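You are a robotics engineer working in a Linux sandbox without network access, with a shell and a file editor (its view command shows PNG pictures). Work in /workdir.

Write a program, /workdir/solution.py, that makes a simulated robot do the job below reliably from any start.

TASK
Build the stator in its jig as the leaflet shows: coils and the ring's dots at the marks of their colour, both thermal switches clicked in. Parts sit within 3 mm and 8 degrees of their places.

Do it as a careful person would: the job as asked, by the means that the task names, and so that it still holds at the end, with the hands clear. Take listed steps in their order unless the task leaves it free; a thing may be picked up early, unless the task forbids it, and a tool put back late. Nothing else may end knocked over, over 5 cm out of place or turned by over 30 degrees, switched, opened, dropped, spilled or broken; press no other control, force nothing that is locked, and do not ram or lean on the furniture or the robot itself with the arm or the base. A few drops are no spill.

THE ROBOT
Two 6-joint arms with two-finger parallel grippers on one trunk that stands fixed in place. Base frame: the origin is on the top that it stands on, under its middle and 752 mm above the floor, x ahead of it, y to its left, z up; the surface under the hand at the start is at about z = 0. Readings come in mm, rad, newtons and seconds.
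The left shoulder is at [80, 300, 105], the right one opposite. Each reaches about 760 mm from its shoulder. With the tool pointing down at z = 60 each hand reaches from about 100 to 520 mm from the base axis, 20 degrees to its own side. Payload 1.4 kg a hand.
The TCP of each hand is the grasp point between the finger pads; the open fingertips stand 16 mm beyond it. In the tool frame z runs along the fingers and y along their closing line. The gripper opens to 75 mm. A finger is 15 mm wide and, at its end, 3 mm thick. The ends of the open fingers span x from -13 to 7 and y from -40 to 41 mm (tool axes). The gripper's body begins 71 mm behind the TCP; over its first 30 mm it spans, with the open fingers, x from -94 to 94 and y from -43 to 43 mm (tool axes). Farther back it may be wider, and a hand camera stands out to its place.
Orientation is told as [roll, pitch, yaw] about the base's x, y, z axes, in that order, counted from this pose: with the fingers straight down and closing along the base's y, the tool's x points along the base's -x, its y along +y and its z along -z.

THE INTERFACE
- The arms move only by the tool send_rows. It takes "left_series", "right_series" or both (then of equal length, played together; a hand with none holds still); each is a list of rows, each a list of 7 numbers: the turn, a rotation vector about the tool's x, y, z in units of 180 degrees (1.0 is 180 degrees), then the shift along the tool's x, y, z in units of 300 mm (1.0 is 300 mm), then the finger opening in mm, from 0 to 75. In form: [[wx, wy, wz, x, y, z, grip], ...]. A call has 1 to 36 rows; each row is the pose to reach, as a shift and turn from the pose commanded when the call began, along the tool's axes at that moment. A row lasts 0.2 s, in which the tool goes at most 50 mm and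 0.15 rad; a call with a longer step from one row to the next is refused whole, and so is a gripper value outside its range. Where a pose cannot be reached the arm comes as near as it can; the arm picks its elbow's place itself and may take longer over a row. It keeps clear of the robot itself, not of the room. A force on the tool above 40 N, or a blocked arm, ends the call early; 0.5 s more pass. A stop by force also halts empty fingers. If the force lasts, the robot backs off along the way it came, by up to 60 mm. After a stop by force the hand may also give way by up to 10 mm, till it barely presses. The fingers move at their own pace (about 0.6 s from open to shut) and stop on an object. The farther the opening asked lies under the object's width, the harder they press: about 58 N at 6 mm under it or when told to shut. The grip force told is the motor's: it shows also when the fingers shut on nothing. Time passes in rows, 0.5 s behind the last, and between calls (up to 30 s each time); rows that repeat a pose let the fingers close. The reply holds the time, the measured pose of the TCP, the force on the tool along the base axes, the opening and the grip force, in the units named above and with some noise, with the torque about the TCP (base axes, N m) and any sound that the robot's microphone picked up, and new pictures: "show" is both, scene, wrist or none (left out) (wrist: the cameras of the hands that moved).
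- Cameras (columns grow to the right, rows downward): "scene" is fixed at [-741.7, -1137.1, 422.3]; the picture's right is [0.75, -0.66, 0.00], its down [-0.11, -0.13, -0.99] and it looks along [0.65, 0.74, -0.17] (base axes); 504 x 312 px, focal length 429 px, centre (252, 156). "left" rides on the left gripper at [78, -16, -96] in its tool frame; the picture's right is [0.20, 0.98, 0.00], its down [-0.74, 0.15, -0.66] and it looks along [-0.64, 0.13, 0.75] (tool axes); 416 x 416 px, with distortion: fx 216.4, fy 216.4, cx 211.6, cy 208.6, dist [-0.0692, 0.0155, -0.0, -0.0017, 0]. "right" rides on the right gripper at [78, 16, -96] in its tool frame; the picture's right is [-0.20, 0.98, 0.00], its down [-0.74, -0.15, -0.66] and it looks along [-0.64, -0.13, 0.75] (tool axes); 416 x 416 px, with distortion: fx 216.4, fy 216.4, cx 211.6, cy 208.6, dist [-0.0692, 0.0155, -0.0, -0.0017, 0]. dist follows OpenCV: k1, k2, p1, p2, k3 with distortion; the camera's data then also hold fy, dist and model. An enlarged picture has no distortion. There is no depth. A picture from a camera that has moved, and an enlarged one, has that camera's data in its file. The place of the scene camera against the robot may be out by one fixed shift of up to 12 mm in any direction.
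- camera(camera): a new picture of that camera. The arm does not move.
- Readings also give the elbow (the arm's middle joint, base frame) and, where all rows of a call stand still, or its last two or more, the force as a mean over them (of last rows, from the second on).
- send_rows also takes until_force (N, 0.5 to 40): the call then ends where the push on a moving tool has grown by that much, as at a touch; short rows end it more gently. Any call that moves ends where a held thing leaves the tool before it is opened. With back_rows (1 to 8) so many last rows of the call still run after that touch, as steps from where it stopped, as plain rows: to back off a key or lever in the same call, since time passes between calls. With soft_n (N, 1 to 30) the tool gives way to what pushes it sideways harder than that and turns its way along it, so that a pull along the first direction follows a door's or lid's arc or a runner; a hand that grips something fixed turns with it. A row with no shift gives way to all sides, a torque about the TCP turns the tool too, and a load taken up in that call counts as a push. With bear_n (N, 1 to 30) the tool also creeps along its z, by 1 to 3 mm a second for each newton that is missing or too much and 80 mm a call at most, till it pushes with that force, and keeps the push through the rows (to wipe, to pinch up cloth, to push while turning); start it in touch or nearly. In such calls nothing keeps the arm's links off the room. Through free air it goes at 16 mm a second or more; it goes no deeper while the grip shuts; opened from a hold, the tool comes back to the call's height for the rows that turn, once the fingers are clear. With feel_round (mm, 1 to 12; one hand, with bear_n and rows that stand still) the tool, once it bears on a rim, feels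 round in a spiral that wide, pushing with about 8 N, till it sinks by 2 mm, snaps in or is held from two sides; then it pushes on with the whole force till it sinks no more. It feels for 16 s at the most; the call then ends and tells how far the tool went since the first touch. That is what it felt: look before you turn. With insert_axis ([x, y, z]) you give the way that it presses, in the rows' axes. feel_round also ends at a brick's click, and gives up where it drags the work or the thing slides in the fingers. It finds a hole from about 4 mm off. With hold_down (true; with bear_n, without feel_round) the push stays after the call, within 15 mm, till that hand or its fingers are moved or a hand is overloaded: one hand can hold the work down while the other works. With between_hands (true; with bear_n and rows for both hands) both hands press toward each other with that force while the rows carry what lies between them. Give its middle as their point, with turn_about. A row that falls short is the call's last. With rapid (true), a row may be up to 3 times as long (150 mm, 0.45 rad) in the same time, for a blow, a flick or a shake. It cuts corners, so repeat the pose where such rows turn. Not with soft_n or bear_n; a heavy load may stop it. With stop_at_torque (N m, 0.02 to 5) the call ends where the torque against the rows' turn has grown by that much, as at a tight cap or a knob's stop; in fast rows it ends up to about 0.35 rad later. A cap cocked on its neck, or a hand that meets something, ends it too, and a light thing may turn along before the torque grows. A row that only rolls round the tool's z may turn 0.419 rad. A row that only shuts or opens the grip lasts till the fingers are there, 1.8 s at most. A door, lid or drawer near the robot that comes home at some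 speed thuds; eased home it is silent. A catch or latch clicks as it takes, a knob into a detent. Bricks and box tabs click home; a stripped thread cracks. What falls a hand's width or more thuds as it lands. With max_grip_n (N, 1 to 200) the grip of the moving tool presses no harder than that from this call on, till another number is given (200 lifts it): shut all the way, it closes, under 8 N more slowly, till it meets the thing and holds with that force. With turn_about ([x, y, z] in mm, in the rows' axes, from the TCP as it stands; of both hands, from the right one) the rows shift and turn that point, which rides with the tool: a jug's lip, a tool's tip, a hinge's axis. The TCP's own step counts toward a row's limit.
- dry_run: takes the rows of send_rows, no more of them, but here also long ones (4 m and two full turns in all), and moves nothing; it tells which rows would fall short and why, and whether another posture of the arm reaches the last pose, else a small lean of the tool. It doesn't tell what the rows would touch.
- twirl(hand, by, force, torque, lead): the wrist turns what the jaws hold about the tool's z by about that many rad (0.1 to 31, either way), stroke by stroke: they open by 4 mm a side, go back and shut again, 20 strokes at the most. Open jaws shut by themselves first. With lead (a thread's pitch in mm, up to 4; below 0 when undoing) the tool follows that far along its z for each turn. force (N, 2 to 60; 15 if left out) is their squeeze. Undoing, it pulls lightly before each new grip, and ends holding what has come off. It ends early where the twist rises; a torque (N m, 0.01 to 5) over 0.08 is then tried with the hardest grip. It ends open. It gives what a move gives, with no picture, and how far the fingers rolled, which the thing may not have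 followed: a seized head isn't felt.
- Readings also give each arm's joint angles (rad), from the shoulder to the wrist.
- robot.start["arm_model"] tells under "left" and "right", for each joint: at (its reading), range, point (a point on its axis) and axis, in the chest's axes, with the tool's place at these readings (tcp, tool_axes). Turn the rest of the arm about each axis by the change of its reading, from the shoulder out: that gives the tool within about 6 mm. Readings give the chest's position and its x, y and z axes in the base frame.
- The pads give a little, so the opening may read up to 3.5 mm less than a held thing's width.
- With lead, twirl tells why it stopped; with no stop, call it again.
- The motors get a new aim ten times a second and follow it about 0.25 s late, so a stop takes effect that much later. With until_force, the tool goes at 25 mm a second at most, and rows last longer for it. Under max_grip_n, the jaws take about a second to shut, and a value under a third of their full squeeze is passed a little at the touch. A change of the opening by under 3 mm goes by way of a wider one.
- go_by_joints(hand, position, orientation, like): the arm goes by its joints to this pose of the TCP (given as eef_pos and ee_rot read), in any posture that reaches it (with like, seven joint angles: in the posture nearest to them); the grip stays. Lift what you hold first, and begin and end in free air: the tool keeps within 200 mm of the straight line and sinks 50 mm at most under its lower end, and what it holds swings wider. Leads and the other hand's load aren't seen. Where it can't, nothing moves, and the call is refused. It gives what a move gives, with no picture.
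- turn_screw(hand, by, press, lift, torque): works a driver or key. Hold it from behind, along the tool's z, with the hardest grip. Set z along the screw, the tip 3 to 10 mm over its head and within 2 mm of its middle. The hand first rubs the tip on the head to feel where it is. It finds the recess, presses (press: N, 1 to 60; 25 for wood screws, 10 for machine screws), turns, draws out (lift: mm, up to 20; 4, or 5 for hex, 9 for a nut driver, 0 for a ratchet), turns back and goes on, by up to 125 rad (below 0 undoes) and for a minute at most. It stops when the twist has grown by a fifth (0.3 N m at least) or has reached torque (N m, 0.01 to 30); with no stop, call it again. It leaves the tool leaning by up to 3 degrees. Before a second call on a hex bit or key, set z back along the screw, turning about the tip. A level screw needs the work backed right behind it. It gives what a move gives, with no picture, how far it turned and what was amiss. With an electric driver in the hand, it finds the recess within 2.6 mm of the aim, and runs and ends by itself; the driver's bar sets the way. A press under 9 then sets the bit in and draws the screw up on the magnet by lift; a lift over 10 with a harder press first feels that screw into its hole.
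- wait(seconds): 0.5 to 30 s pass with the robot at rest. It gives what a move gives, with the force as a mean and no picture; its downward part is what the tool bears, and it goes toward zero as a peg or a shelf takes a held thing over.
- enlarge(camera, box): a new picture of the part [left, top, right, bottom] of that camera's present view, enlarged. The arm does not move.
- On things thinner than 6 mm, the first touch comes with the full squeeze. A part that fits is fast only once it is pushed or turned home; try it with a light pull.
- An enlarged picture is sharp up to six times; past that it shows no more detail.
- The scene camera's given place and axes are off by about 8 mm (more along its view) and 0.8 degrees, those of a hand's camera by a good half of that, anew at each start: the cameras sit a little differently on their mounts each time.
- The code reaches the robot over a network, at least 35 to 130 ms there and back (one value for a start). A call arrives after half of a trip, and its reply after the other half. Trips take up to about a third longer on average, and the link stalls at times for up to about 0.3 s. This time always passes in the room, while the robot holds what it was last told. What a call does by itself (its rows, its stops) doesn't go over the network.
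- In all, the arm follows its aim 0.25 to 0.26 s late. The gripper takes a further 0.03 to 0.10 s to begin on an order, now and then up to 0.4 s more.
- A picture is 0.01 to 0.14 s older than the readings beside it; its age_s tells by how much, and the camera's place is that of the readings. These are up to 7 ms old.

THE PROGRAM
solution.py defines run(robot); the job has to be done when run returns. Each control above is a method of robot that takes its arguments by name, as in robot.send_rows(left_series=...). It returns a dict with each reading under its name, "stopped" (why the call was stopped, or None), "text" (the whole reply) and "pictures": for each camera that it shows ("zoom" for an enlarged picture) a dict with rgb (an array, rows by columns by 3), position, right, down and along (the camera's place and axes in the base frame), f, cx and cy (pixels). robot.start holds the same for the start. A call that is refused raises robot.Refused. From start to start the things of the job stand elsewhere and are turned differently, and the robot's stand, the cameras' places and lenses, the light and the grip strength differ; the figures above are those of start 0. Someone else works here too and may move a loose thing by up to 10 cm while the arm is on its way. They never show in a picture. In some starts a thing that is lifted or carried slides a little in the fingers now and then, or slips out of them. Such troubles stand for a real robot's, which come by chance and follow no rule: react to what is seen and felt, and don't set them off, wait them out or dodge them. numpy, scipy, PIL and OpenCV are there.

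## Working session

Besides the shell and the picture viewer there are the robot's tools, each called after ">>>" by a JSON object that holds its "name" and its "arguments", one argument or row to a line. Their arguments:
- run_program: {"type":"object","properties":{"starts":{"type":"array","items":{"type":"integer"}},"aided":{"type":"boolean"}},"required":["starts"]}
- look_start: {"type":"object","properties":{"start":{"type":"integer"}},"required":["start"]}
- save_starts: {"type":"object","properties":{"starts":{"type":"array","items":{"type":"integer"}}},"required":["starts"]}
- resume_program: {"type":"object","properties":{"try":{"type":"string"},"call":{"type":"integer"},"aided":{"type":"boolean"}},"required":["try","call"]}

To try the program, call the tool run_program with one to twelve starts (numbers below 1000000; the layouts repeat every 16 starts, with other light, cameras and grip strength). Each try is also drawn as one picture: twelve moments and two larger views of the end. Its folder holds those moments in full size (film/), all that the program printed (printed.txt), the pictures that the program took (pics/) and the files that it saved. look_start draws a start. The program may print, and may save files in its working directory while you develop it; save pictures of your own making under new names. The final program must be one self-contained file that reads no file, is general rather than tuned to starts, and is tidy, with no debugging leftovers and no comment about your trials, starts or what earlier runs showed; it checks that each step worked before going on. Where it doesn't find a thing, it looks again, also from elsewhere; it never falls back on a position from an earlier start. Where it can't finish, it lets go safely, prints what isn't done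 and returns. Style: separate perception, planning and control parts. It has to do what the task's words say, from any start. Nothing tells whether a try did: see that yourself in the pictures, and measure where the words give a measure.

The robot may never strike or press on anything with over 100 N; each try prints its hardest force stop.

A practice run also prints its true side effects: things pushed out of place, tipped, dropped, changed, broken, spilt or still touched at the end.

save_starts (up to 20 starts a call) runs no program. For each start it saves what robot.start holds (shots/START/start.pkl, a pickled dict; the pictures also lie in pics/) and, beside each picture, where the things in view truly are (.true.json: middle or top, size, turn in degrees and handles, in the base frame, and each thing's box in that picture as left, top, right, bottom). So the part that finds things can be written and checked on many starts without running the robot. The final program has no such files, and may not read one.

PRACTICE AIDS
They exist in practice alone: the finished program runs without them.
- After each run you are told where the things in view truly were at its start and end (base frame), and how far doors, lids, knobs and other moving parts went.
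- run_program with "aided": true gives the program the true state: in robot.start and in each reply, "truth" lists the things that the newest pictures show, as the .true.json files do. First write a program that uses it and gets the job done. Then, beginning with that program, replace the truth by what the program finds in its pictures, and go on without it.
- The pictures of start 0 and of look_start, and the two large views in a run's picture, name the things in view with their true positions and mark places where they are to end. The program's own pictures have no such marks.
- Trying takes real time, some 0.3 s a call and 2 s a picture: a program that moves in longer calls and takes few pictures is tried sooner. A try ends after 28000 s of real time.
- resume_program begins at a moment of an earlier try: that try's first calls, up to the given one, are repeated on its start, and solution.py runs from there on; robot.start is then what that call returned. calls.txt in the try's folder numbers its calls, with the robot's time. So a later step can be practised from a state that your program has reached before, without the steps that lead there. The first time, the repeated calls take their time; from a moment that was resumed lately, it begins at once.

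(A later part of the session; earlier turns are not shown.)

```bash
        error = self.offset(look=True) - apply(pose, self.toe) + self.toe
        if error[2] < 3:
            self.sightings += 1
            self.aim -= np.clip(error, -5, 5) / self.sightings
        return error[2] >= 3 or np.hypot(*error[:2]) < 1.8

    def shove(self):
        """Slides the part over the rim that it rests on toward its hole, till it sinks or has passed it."""
        start, joints = self.offset(look=True), self.arm.joints
        way = unit(-start * (1, 1, 0))
        for force in np.arange(1.0, 4.7, 0.4):
            self.bear(joints, [(force - less) * way - 5 * Z for less in (0.3, 0.2, 0.1, 0, 0)], 0.7)
            now = self.offset()
            if now[2] < start[2] - 1.8 or now @ way > 1.2 + 0.6 * force:
                break

    def enter(self, pose, entry):
        """From a pose above the seat, sets the part on the rim and gets its toe into the hole."""
        above = shift(z=3.5) @ entry
        self.slide(pose, above, 6)
        for _ in range(2):
            if self.is_lined_up(above):
                break
            self.arm.go([self.joints_at(above)], shake=1.6)
        self.bear(self.joints_at(entry), [-force * Z for force in (0, 1, 2, 3, 4, 4)])
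        if self.offset()[2] > self.sort.rim - 2:
            self.shove()

    def press_home(self):
        """Pushes the part onto its seat; a switch ever harder till it clicks."""
        snaps = self.arm.snaps
        for push in (1, 1.25, 1.5):
            self.bear(self.joints_at(np.eye(4)), [-self.sort.push * push * share * Z for share in PRESS], 0.8)
            self.part.clicked = self.arm.snaps > snaps
            if self.part.kind != 'switch' or self.part.clicked or self.offset()[2] > 4:
                break

    def descend(self):
        """Slides the part down its hole; tells whether it got there."""
        lift, jams = self.offset()[2], 0
        while jams < 2 and lift < self.sort.rim + 8:
            goal = max(self.release_height, lift - 14)
            is_last = goal == self.release_height
            self.slide(shift(z=lift), shift(z=goal), 4)
            if goal == 0:
                self.press_home()
            lift = self.offset()[2]
            if self.part.clicked or is_last and lift < goal + max(2.5, self.sort.rim / 8):
                return True
            if lift > goal + 3.5 or is_last:
                jams += 1
                if jams < 2:
                    self.shove()
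                    lift = self.offset()[2]
        return False

    def run(self):
        """Leaves the part in its seat."""
        cell, arm = self.cell, self.arm
        pose = shift(z=max(cell.bench.ceiling(self.part) - self.seat[2, 3] - 6, self.sort.rim + 6))
        cell.travel(arm, self.joints_at(pose), shake=1.6)
        for mirror in ((1, 1), (1, -1)) * 2:
            self.toe, entry = self.sort.entry(mirror)
            self.is_lined_up(pose)
            cell.check_hold(arm)
            self.enter(pose, entry)
            if self.descend():
                self.part.seated = True
                return cell.let_go(arm, self.place)
            self.slide(shift(z=self.offset()[2]), pose, 8)
        raise Failure('it does not go in')


def confirm(cell, part):
    """Looks whether a part sits in its seat, and presses it down if it stands proud or has not clicked."""
    def measured(arm):
        if apart(arm.tool[:3, 3], part.centre) < 60 and (error := cell.seat_error(arm, part)) is not None:
            return error
        for arm in cell.arms_in_turn:
            for _ in cell.visit(arm, itertools.islice(viewpoints(arm.model, cell.bench, part.centre, 170), 3)):
                if (error := cell.seat_error(arm, part)) is not None:
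                    return error
        cell.bench.strike_off(part)
        raise Failure('it is not in its seat')

    error = measured(cell.arms_in_turn[0])
    for _ in range(2):
        if error[2] > 2 or part.kind == 'switch' and not part.clicked:
            error = measured(cell.tamp(part, max(0, error[2])))
    if np.linalg.norm(error[:3]) > 3 or part.kind == 'switch' and not part.clicked and error[2] > 0.7:
        part.pose, part.seated = part.pose @ from_twist(error), False
        raise Failure('it does not sit right')
    part.confirmed = True


def free_hands(cell):
    """After a mishap, leaves the arms with empty fingers."""
    for arm in cell.arms.values():
        if arm.load and arm.is_empty:
            arm.load.part.pose = arm.tool @ arm.load.pose
            cell.bench.strike_off(arm.load.part)
            arm.load = None
        if arm.load:
            goal = parking_pose(arm.model, cell.bench, arm.load)
            if goal is None:
                raise Failure('no room to put it down')
            cell.put_down(arm, goal)


def carry(cell, kind):
    """Takes one part of a kind to its seat, or to where it can be gripped anew."""
    move = next_move(cell.models, cell.bench, kind)
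    if move is None:
        for part in cell.bench.loose(kind):
            cell.bench.strike_off(part)
        raise Failure('there is no way to carry it')
    arm, part = cell.arms[move.side], move.part
    print('==', kind, move.side, move.cost, move.is_final, move.lift, move.part.centre, (move.start @ move.grip.tool)[2, :3], move.grip.width, arm.robot.n)  #dbg
    part.pose, part.tolls[move.way] = move.start, part.tolls.get(move.way, 0) + 2
    cell.pick(arm, part, move.grip)
    if move.is_final:
        Insertion(cell, arm, move.goal, move.lift).run()
    else:
        cell.put_down(arm, move.goal)


def unfinished(bench):
    """The kinds of which some part is not known to sit right, in the leaflet's order."""
    return [kind for kind, count in WANTED.items() if sum(part.confirmed for part in bench.seated(kind)) < count]


def assemble(cell):
    """Takes one step after another till all parts sit right, or till too many steps in a row bring no progress."""
    bench, most_seated, idle_steps = cell.bench, 0, 0
    while unfinished(bench):
        kind = unfinished(bench)[0]
        try:
            free_hands(cell)
            doubtful = [part for part in bench.seated(kind) if not part.confirmed]
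            if doubtful:
                confirm(cell, doubtful[0])
                CHECKPOINT(cell, 'done ' + kind)  #dbg
            elif kind in bench.missing():
                cell.search(kind)
            else:
                carry(cell, kind)
        except Failure as failure:
            print(f'{kind}: {failure}')
            MISHAP(cell, kind, failure)  #dbg
            idle_steps += 1
        seated = sum(part.confirmed for part in bench.parts)
        most_seated, idle_steps = max(most_seated, seated), 0 if seated > most_seated else idle_steps + 1
        if idle_steps > 24:
            raise Failure(f'a {kind} could not be found, reached or fitted')


def build(robot):
    cell = Cell(robot)
    try:
        cell.set_up()
        cell.survey()
        CHECKPOINT(cell, 'survey ' + str(cell.bench.missing()))  #dbg
        assemble(cell)
    except Failure as failure:
        MISHAP(cell, 'END', failure)  #dbg
    for side in list(cell.busy):
        cell.park(cell.arms[side])
EOF
cat > /tmp/e4.py <<'EOF'
exec(open('/workdir/dev/ed.py').read())
sub('d_perception.py','''# ---- The jig, the hand and the leaflet ----''','''def locate_over_seat(pictures, body, seat, most_lift, others):
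    """The pose of a body that may sit in a seat or stand straight above it, and how sure that is."""
    lifts, results = twist_grid(0, 0, np.arange(-1, most_lift, 0.5), 0, 0, 0), []
    for picture in pictures:
        motion, _ = search_edges((picture, seat, [(body, np.eye(4))], picture.hand + others), lifts, certainty(1, 1, 3, .01, .01, .02))
        results.append(settle(pictures, [(body, np.eye(4))], seat @ motion, others, certainty(1, 1, 2, .01, .01, .02), (1, 0.6), 0.12))
    return max(results, key=lambda entry: entry[1])


# ---- The jig, the hand and the leaflet ----''')
sub('d_perception.py',"spans=(3, 2, 1.2, 0.8, 0.6)):\n","spans=(3, 2, 1.2, 0.8, 0.6), least_shown=0.5):\n")
sub('d_perception.py',"shown.max() / 0.5)","shown.max() / least_shown)")
add('e_planning.py','''
def eased(goal, load):
    """A pose on the bench, tipped a little if the hand would else meet the bench before the part does."""
    hinge, options = (goal @ inverse(load.pose))[:3, 1], []
    for angle in np.array([0, 3, -3, 6, -6, 9, -9, 12, -12]) * DEG:
        pose = turn(hinge, angle, apply(goal, load.part.body.centre)) @ goal
        pose = shift(z=-lowest([(load.part.body, pose)])) @ pose
        options.append((min(4, lowest(hand_bulk(pose @ inverse(load.pose), load.grip.width + 10)[2:])), pose))
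    return max(options, key=lambda option: option[0])[1]


def pressing_way(models, bench, part):
    """The arm and the grip in whose pose a seated part is best pressed down."""
    stand = Stand(models, bench, part, part.pose, bench.low_things(part), is_seat=True)
    while (way := stand.costs.argmin()) not in stand.lifts:
        stand.reckon_clearance(way)
    return stand.ways[way]
''')
EOF
python3 /tmp/e4.py; ./mk.sh dev/x8.py; python3 -m pyflakes solution.py 2>&1 | head
```

```text
python3.13: No module named pyflakes
```

```bash
cd /workdir && ls && wc -l src/*.py dev/*.py && cat mk.sh && cat src/a_geometry.py src/b_shapes.py
```

```text
__pycache__
dev
mk.sh
mont.py
pics
runs
shots
solution.py
src
src_030
src_031
start0
    99 src/a_geometry.py
   203 src/b_shapes.py
   158 src/c_arm.py
   493 src/d_perception.py
   484 src/e_planning.py
   168 src/f_control.py
   602 src/g_job.py
    21 dev/arm0.py
    40 dev/base.py
    12 dev/c0.py
    21 dev/cam.py
     9 dev/do.py
    58 dev/dots.py
    23 dev/e1.py
    24 dev/e2.py
    42 dev/e3.py
    23 dev/e4.py
    25 dev/e5.py
    11 dev/e6.py
    11 dev/ed.py
    75 dev/eng.py
    37 dev/ffit.py
    42 dev/fitkin.py
    31 dev/fitkin2.py
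    47 dev/fitkin3.py
    31 dev/k.py
    34 dev/kin.py
     1 dev/lib.py
    43 dev/models.py
    14 dev/mont.py
    17 dev/paints.py
    41 dev/pf2.py
    37 dev/pfit.py
    36 dev/plan.py
    40 dev/rec.py
    15 dev/sc.py
    31 dev/sc2.py
    25 dev/sc3.py
    15 dev/sc4.py
    11 dev/sc5.py
    36 dev/sc6.py
     8 dev/show.py
    21 dev/sl.py
    17 dev/t.py
    46 dev/tail0.py
    13 dev/x1.py
    21 dev/x10.py
    28 dev/x10b.py
     7 dev/x11.py
    11 dev/x2.py
    40 dev/x3.py
    22 dev/x4.py
    20 dev/x5.py
    28 dev/x6.py
     4 dev/x7.py
     7 dev/x8.py
     8 dev/x9.py
  3487 total
#!/bin/sh
cd /workdir; cat src/[a-h]_*.py dev/rec.py dev/tail0.py "$@" > solution.py; python3 -m py_compile solution.py
"""Builds the stator in its jig: yoke, six coils, six wedges, link ring, two thermal switches.

Lengths are in mm, angles in rad, poses are 4 x 4 matrices. The world frame lies close to the
robot's base frame, with the bench top at z = 0. The file has these parts: geometry, shapes,
arm model, perception, planning, control, and the job itself.
"""
import contextlib
import functools
import itertools

import cv2
import numpy as np
from scipy.sparse.csgraph import dijkstra
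from scipy.spatial import ConvexHull
from scipy.spatial.transform import Rotation

# ======================================================================================
# Geometry
# ======================================================================================

X, Y, Z = np.eye(3)
DEG = np.pi / 180
DOWN = np.diag([-1.0, 1.0, -1.0])  # the tool's axes with the fingers straight down


def unit(v):
    return v / (np.linalg.norm(v, axis=-1, keepdims=True) + 1e-12)


def skew(a):
    return np.array([[0, -a[2], a[1]], [a[2], 0, -a[0]], [-a[1], a[0], 0]])


def spin(axis, angle):
    k = skew(axis)
    return np.eye(3) + np.sin(angle) * k + (1 - np.cos(angle)) * k @ k


def frame(rotation=np.eye(3), position=(0, 0, 0)):
    pose = np.eye(4)
    pose[:3, :3], pose[:3, 3] = rotation, position
    return pose


def shift(x=0.0, y=0.0, z=0.0):
    return frame(position=(x, y, z))


def turn(axis, angle, about=np.zeros(3)):
    rotation = spin(axis, angle)
    return frame(rotation, about - rotation @ about)


def inverse(pose):
    return frame(pose[:3, :3].T, -pose[:3, :3].T @ pose[:3, 3])


def apply(pose, points):
    return np.asarray(points) @ pose[:3, :3].T + pose[:3, 3]


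def from_twist(twist):
    """Pose from a shift and a rotation vector."""
    return frame(Rotation.from_rotvec(twist[3:]).as_matrix(), twist[:3])


def to_twist(pose):
    return np.r_[pose[:3, 3], Rotation.from_matrix(pose[:3, :3]).as_rotvec()]


def lever(pose, point):
    """Maps a small twist in the axes of a pose to the shift of a point and a turn, in world axes."""
    rotation = pose[:3, :3]
    return np.block([[rotation, -skew(point - pose[:3, 3]) @ rotation], [np.zeros((3, 3)), rotation]])


def heading(pose):
    return np.arctan2(pose[1, 0], pose[0, 0])


def apart(a, b):
    """Distance of two points seen from above."""
    return np.hypot(a[0] - b[0], a[1] - b[1])


def angle_between(a, b):
    return np.arccos(np.clip((np.sum(a[:3, :3] * b[:3, :3]) - 1) / 2, -1, 1))


def tipped(start, end):
    """The least rotation that takes one direction to another."""
    return Rotation.align_vectors([end], [start])[0].as_matrix()


def certainty(*spreads):
    """Information matrix of independent errors."""
    return np.diag(1 / np.square(np.array(spreads, float)))


# ======================================================================================
# Shapes: every thing is a set of painted convex solids
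# ======================================================================================

PAINTS = {  # usual colour, and how far its tint strays (see tint)
    'bench': ((146, 132, 108), (.025, .025, .25)), 'plate': ((48, 48, 48), (.04, .04, .25)),
    'red': ((161, 41, 43), (.2, .08, .25)), 'yellow': ((194, 157, 36), (.05, .22, .22)),
    'blue': ((40, 66, 145), (.14, .12, .25)), 'white': ((190, 184, 168), (.03, .035, .3)),
    'steel': ((72, 71, 66), (.04, .04, .45)), 'iron': ((64, 61, 57), (.05, .05, .4)),
    'copper': ((94, 41, 13), (.15, .2, .3)), 'brass': ((110, 85, 35), (.2, .3, .4)),
    'green': ((58, 119, 94), (.15, .06, .35)), 'black': ((42, 43, 43), (.06, .06, .4)),
    'orange': ((185, 88, 40), (.08, .1, .2)), 'tin': ((101, 91, 74), (.04, .04, .25)),
    'finger': ((66, 66, 68), (.04, .04, .3))}
PAINT_NAMES = list(PAINTS)
ALBEDO, STRAY = np.array(list(PAINTS.values()), np.float32).transpose(1, 0, 2)
CREASED = np.isin(PAINT_NAMES, ('red', 'yellow', 'blue', 'white', 'iron', 'black', 'orange'))  # their folds show
COLOURS = ('red', 'yellow', 'blue')
PLATE_TOP = 8.0
MARK_RADIUS = 72.0
FINGERTIP = 14.0  # from the TCP to the end of the fingers


class Body:
    """Solids given as (corners, paint, spacing of the edge samples or 0 for none)."""

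    def __init__(self, solids):
        self.corners = np.vstack([corners for corners, _, _ in solids])
        self.centre = (self.corners.min(0) + self.corners.max(0)) / 2
        self.radius = np.linalg.norm(self.corners - self.centre, axis=1).max()
        self.solids, samples, outline = [], [], [self.corners]
        for corners, paint, spacing in solids:
            planes = ConvexHull(corners).equations
            planes = planes[np.unique(planes.round(5) + 0.0, axis=0, return_index=True)[1]]
            middle = corners.mean(0)
            self.solids.append((planes, PAINT_NAMES.index(paint), middle,
                                np.linalg.norm(corners - middle, axis=1).max()))
            if spacing:
                samples += self._edge_samples(corners, planes, spacing)
            outline += [sample[0] for sample in self._edge_samples(corners, planes, 2 * spacing or self.radius / 12)]
        self.outline = np.unique(np.vstack(outline).round(), axis=0, return_index=True)[1]
        self.outline = np.vstack(outline)[self.outline]
        samples = np.array(samples).reshape(-1, 4, 3)
        self.points, self.tangents, self.faces = samples[:, 0], samples[:, 1], samples[:, 2:]

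    @staticmethod
    def _edge_samples(corners, planes, spacing):
        on = abs(corners @ planes[:, :3].T + planes[:, 3]) < 2e-3
        is_decal = np.ptp(corners[:, 2]) < 0.2
        samples = []
        for i, j in zip(*np.nonzero(np.triu(on.astype(int) @ on.T == 2, 1))):
            edge = corners[j] - corners[i]
            length = np.linalg.norm(edge)
            if length < 0.8 or is_decal and corners[i, 2] < corners[:, 2].max():
                continue
            count = max(1, round(length / spacing))
            samples += [[corners[i] + edge * (k + 0.5) / count, edge / length, *planes[on[i] & on[j], :3]]
                        for k in range(count)]
        return samples

    def clearance(self, points, limit):
        """Lower bound of the distance from the points to the body, at most the limit."""
        points = points[np.linalg.norm(points - self.centre, axis=1) < self.radius + limit]
        if not len(points):
            return limit
        return min(limit, *((points @ planes[:, :3].T + planes[:, 3]).max(1).min() for planes, *_ in self.solids))


def prism(outline, bottom, top):
    return np.array([[x, y, z] for z in (bottom, top) for x, y in outline], float)


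def box(x0, x1, y0, y1, z0, z1):
    return prism([(x0, y0), (x1, y0), (x1, y1), (x0, y1)], z0, z1)


def taper(x0, half0, x1, half1, z0, z1):
    return prism([(x0, -half0), (x1, -half1), (x1, half1), (x0, half0)], z0, z1)


def circle(radius, count, x=0.0):
    angles = np.arange(count) * 2 * np.pi / count
    return np.c_[x + radius * np.cos(angles), radius * np.sin(angles)]


def turned(corners, degrees):
    return corners @ spin(Z, degrees * DEG).T


@functools.cache
def jig_body(marks):
    """Origin on the plate's top; mark k lies at k * 60 degrees."""
    solids = [(box(-81.1, 81.1, -81.1, 81.1, -PLATE_TOP, 0), 'plate', 0),
              (np.vstack([prism(circle(18.5, 24), 0, 33), prism(circle(16.5, 24), 33, 35)[24:]]), 'steel', 0)]
    for k, colour in enumerate(marks):
        solids += [(turned(prism(circle(7.5, 20, MARK_RADIUS), 0, 0.05), 60 * k), colour, 3),
                   (turned(box(44.7, 50.9, -5, 5, 0, 9), 60 * k + 30), 'iron', 0)]
    block = np.vstack([box(51.5, 60, -17, 17, 0, 17.5), box(53.5, 58, -15, 15, 17.5, 19.5)[4:]])
    return Body(solids + [(turned(block, angle), 'white', 0) for angle in (60, 180, 300)])


def yoke_body():
    """A hexagonal ring with a dovetail slot in the middle of each side."""
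    slope, corner = np.tan(30 * DEG), (55 * np.cos(30 * DEG), 27.5)
    back = [(46, -46 * slope), (corner[0], -corner[1]), (51, -21.7), (51, 21.7), corner, (46, 46 * slope)]
    cheeks = [[(40, s * 4.6), (46, s * 6.75), (46, s * 46 * slope), (40, s * 40 * slope)] for s in (1, -1)]
    return Body([(turned(prism(outline, 0, 28), 60 * k), 'iron', 3) for k in range(6) for outline in [back] + cheeks])


def coil_body(colour):
    """Origin under the tab, x toward the dovetail."""
    winding = np.vstack([taper(-5.95, 9.27, 10.4, 18.22, 3.1, 42.9), taper(-5.95, 6.17, 10.4, 15.12, 0, 46)])
    return Body([(winding, 'copper', 2), (box(11, 11.2, -17.37, 17.37, 4, 42.2), colour, 4),
                 (taper(11.2, 3.9, 17.4, 6.23, 9.4, 37.1), 'iron', 1.5),
                 (taper(-8.97, 7.6, -5.95, 9.27, 9.4, 37.1), 'iron', 2),
                 (box(-8.96, 8.96, -5.96, 5.96, 44.8, 57.7), colour, 1), (box(-1, 6.95, -0.9, 0.9, 57.7, 63), 'brass', 1.5)])


@functools.cache
def ring_body(marks):
    outer, inner = circle(41, 24), circle(15, 24)
    solids = [(prism([inner[k], outer[k], outer[k - 1], inner[k - 1]], 11, 16), 'green', 5) for k in range(24)]
    solids += [(turned(taper(13.5, 7.8, 37.5, 21.6, 6, 11), 60 * k + 30), 'green', 0) for k in range(6)]
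    solids += [(turned(prism(circle(5.23, 16, 33), 16, 16.05), 60 * k), c, 2) for k, c in enumerate(marks)]
    walls = [box(20.6, 23.63, -11.4, 11.4, 16, 24), box(32.37, 35.4, -11.4, 11.4, 16, 24),
             box(23.63, 32.37, 8.38, 11.4, 16, 24), box(23.63, 32.37, -11.4, -8.38, 16, 24)]
    return Body(solids + [(turned(wall, angle), 'black', 2) for angle in (90, 270) for wall in walls])


def finger_body(side):
    levels = [(FINGERTIP, -4.6, 6.75, -0.15, 2.86), (-11.8, -28, 6.9, 0.65, 7.15), (-55, -64.5, 6.6, 3.1, 25.25)]
    rings = [[(x, side * y, z) for x in (x0, x1) for y in (y0, y1)] for z, x0, x1, y0, y1 in levels]
    return Body([(np.array(a + b), 'finger', spacing) for a, b, spacing in zip(rings, rings[1:], (1.5, 3))])


YOKE = yoke_body()
COILS = {colour: coil_body(colour) for colour in COLOURS}
WEDGE = Body([(box(-12.1, 12.1, -2.34, 2.34, 0, 57.6), 'white', 1.5)])
SWITCH = Body([(box(-7.9, 7.9, -3.95, 3.95, 0, 12.7), 'tin', 1), (box(-7.9, 7.9, -3.95, 3.95, 12.7, 23.5), 'orange', 1)])
RACK = Body([(box(-19.9, 19.9, -125, 125, 0, 3.3), 'plate', 5), (box(-18.7, 18.7, -105, 105, 3.3, 18.6), 'plate', 5)])
RACK_SLOTS = [shift(0, 36 * k - 90, 4) for k in range(6)]
FINGERS = {side: finger_body(side) for side in (1, -1)}
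PALM = Body([(box(-80, 7, -62, 62, -101, -55), 'finger', 0)])
WRIST = Body([(box(-90, 94, -45, 45, -125, -71), 'finger', 0), (box(-90, 5, -45, 45, -250, -125), 'finger', 0)])
MAST = Body([(prism(circle(50, 12), 0, 77), 'steel', 0),
             (np.vstack([prism(circle(20, 8, 10), 77, 77), prism(circle(20, 8, -162), 500, 500)]), 'steel', 0)])
PARKED_ARM = Body([(box(-65, 65, -50, 50, 60, 440), 'finger', 0), (box(65, 290, -70, 70, 125, 470), 'finger', 0)])


def hand_scene(tool, opening):
    """The hand as (body, pose) pairs, fingers first."""
    return [(body, tool @ shift(y=side * opening / 2)) for side, body in FINGERS.items()] + [(PALM, tool)]


def hand_bulk(tool, opening):
    return hand_scene(tool, opening) + [(WRIST, tool)]


def gap(movers, others, limit):
    """Least distance between two lists of (body, pose) pairs, at most the limit."""
    for (a, pose_a), (b, pose_b) in itertools.product(movers, others):
        between = inverse(pose_b) @ pose_a
        if np.linalg.norm(apply(between, a.centre) - b.centre) < a.radius + b.radius + limit:
            limit = b.clearance(apply(between, a.outline), limit)
            limit = a.clearance(apply(inverse(between), b.outline), limit)
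    return limit


def lowest(scene):
    return min(apply(pose, body.corners)[:, 2].min() for body, pose in scene)


def highest(scene):
    return max(apply(pose, body.corners)[:, 2].max() for body, pose in scene)


def cast(scene, origin, rays):
    """Casts unit rays into a scene of (body, pose) pairs over the bench: range, paint, normal, index."""
    reach, paints = np.full(len(rays), 1e4), np.zeros(len(rays), int)
    normals, owners = np.tile(Z, (len(rays), 1)), np.full(len(rays), -1)

    def toward(directions, centre, radius):
        gap = centre @ centre - radius ** 2
        return directions @ centre > np.sqrt(gap) if gap > 0 else np.ones(len(directions), bool)

    for index, (body, pose) in enumerate(scene):
        start, local = (origin - pose[:3, 3]) @ pose[:3, :3], rays @ pose[:3, :3]
        near = np.nonzero(toward(local, body.centre - start, body.radius))[0]
        local = local[near]
        for planes, paint, middle, radius in body.solids if len(near) else ():
            aimed = toward(local, middle - start, radius)
            if not aimed.any():
                continue
            slopes = local[aimed] @ planes[:, :3].T + 1e-12
            ranges = -(planes[:, :3] @ start + planes[:, 3]) / slopes
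            entries = np.where(slopes < 0, ranges, -1e9)
            entry, chosen = entries.max(1), near[aimed]
            hit = (entry < np.where(slopes > 0, ranges, 1e9).min(1)) & (entry > 0) & (entry < reach[chosen])
            chosen = chosen[hit]
            reach[chosen], paints[chosen], owners[chosen] = entry[hit], paint, index
            normals[chosen] = planes[entries[hit].argmax(1), :3] @ pose[:3, :3].T
    return reach, paints, normals, owners
```

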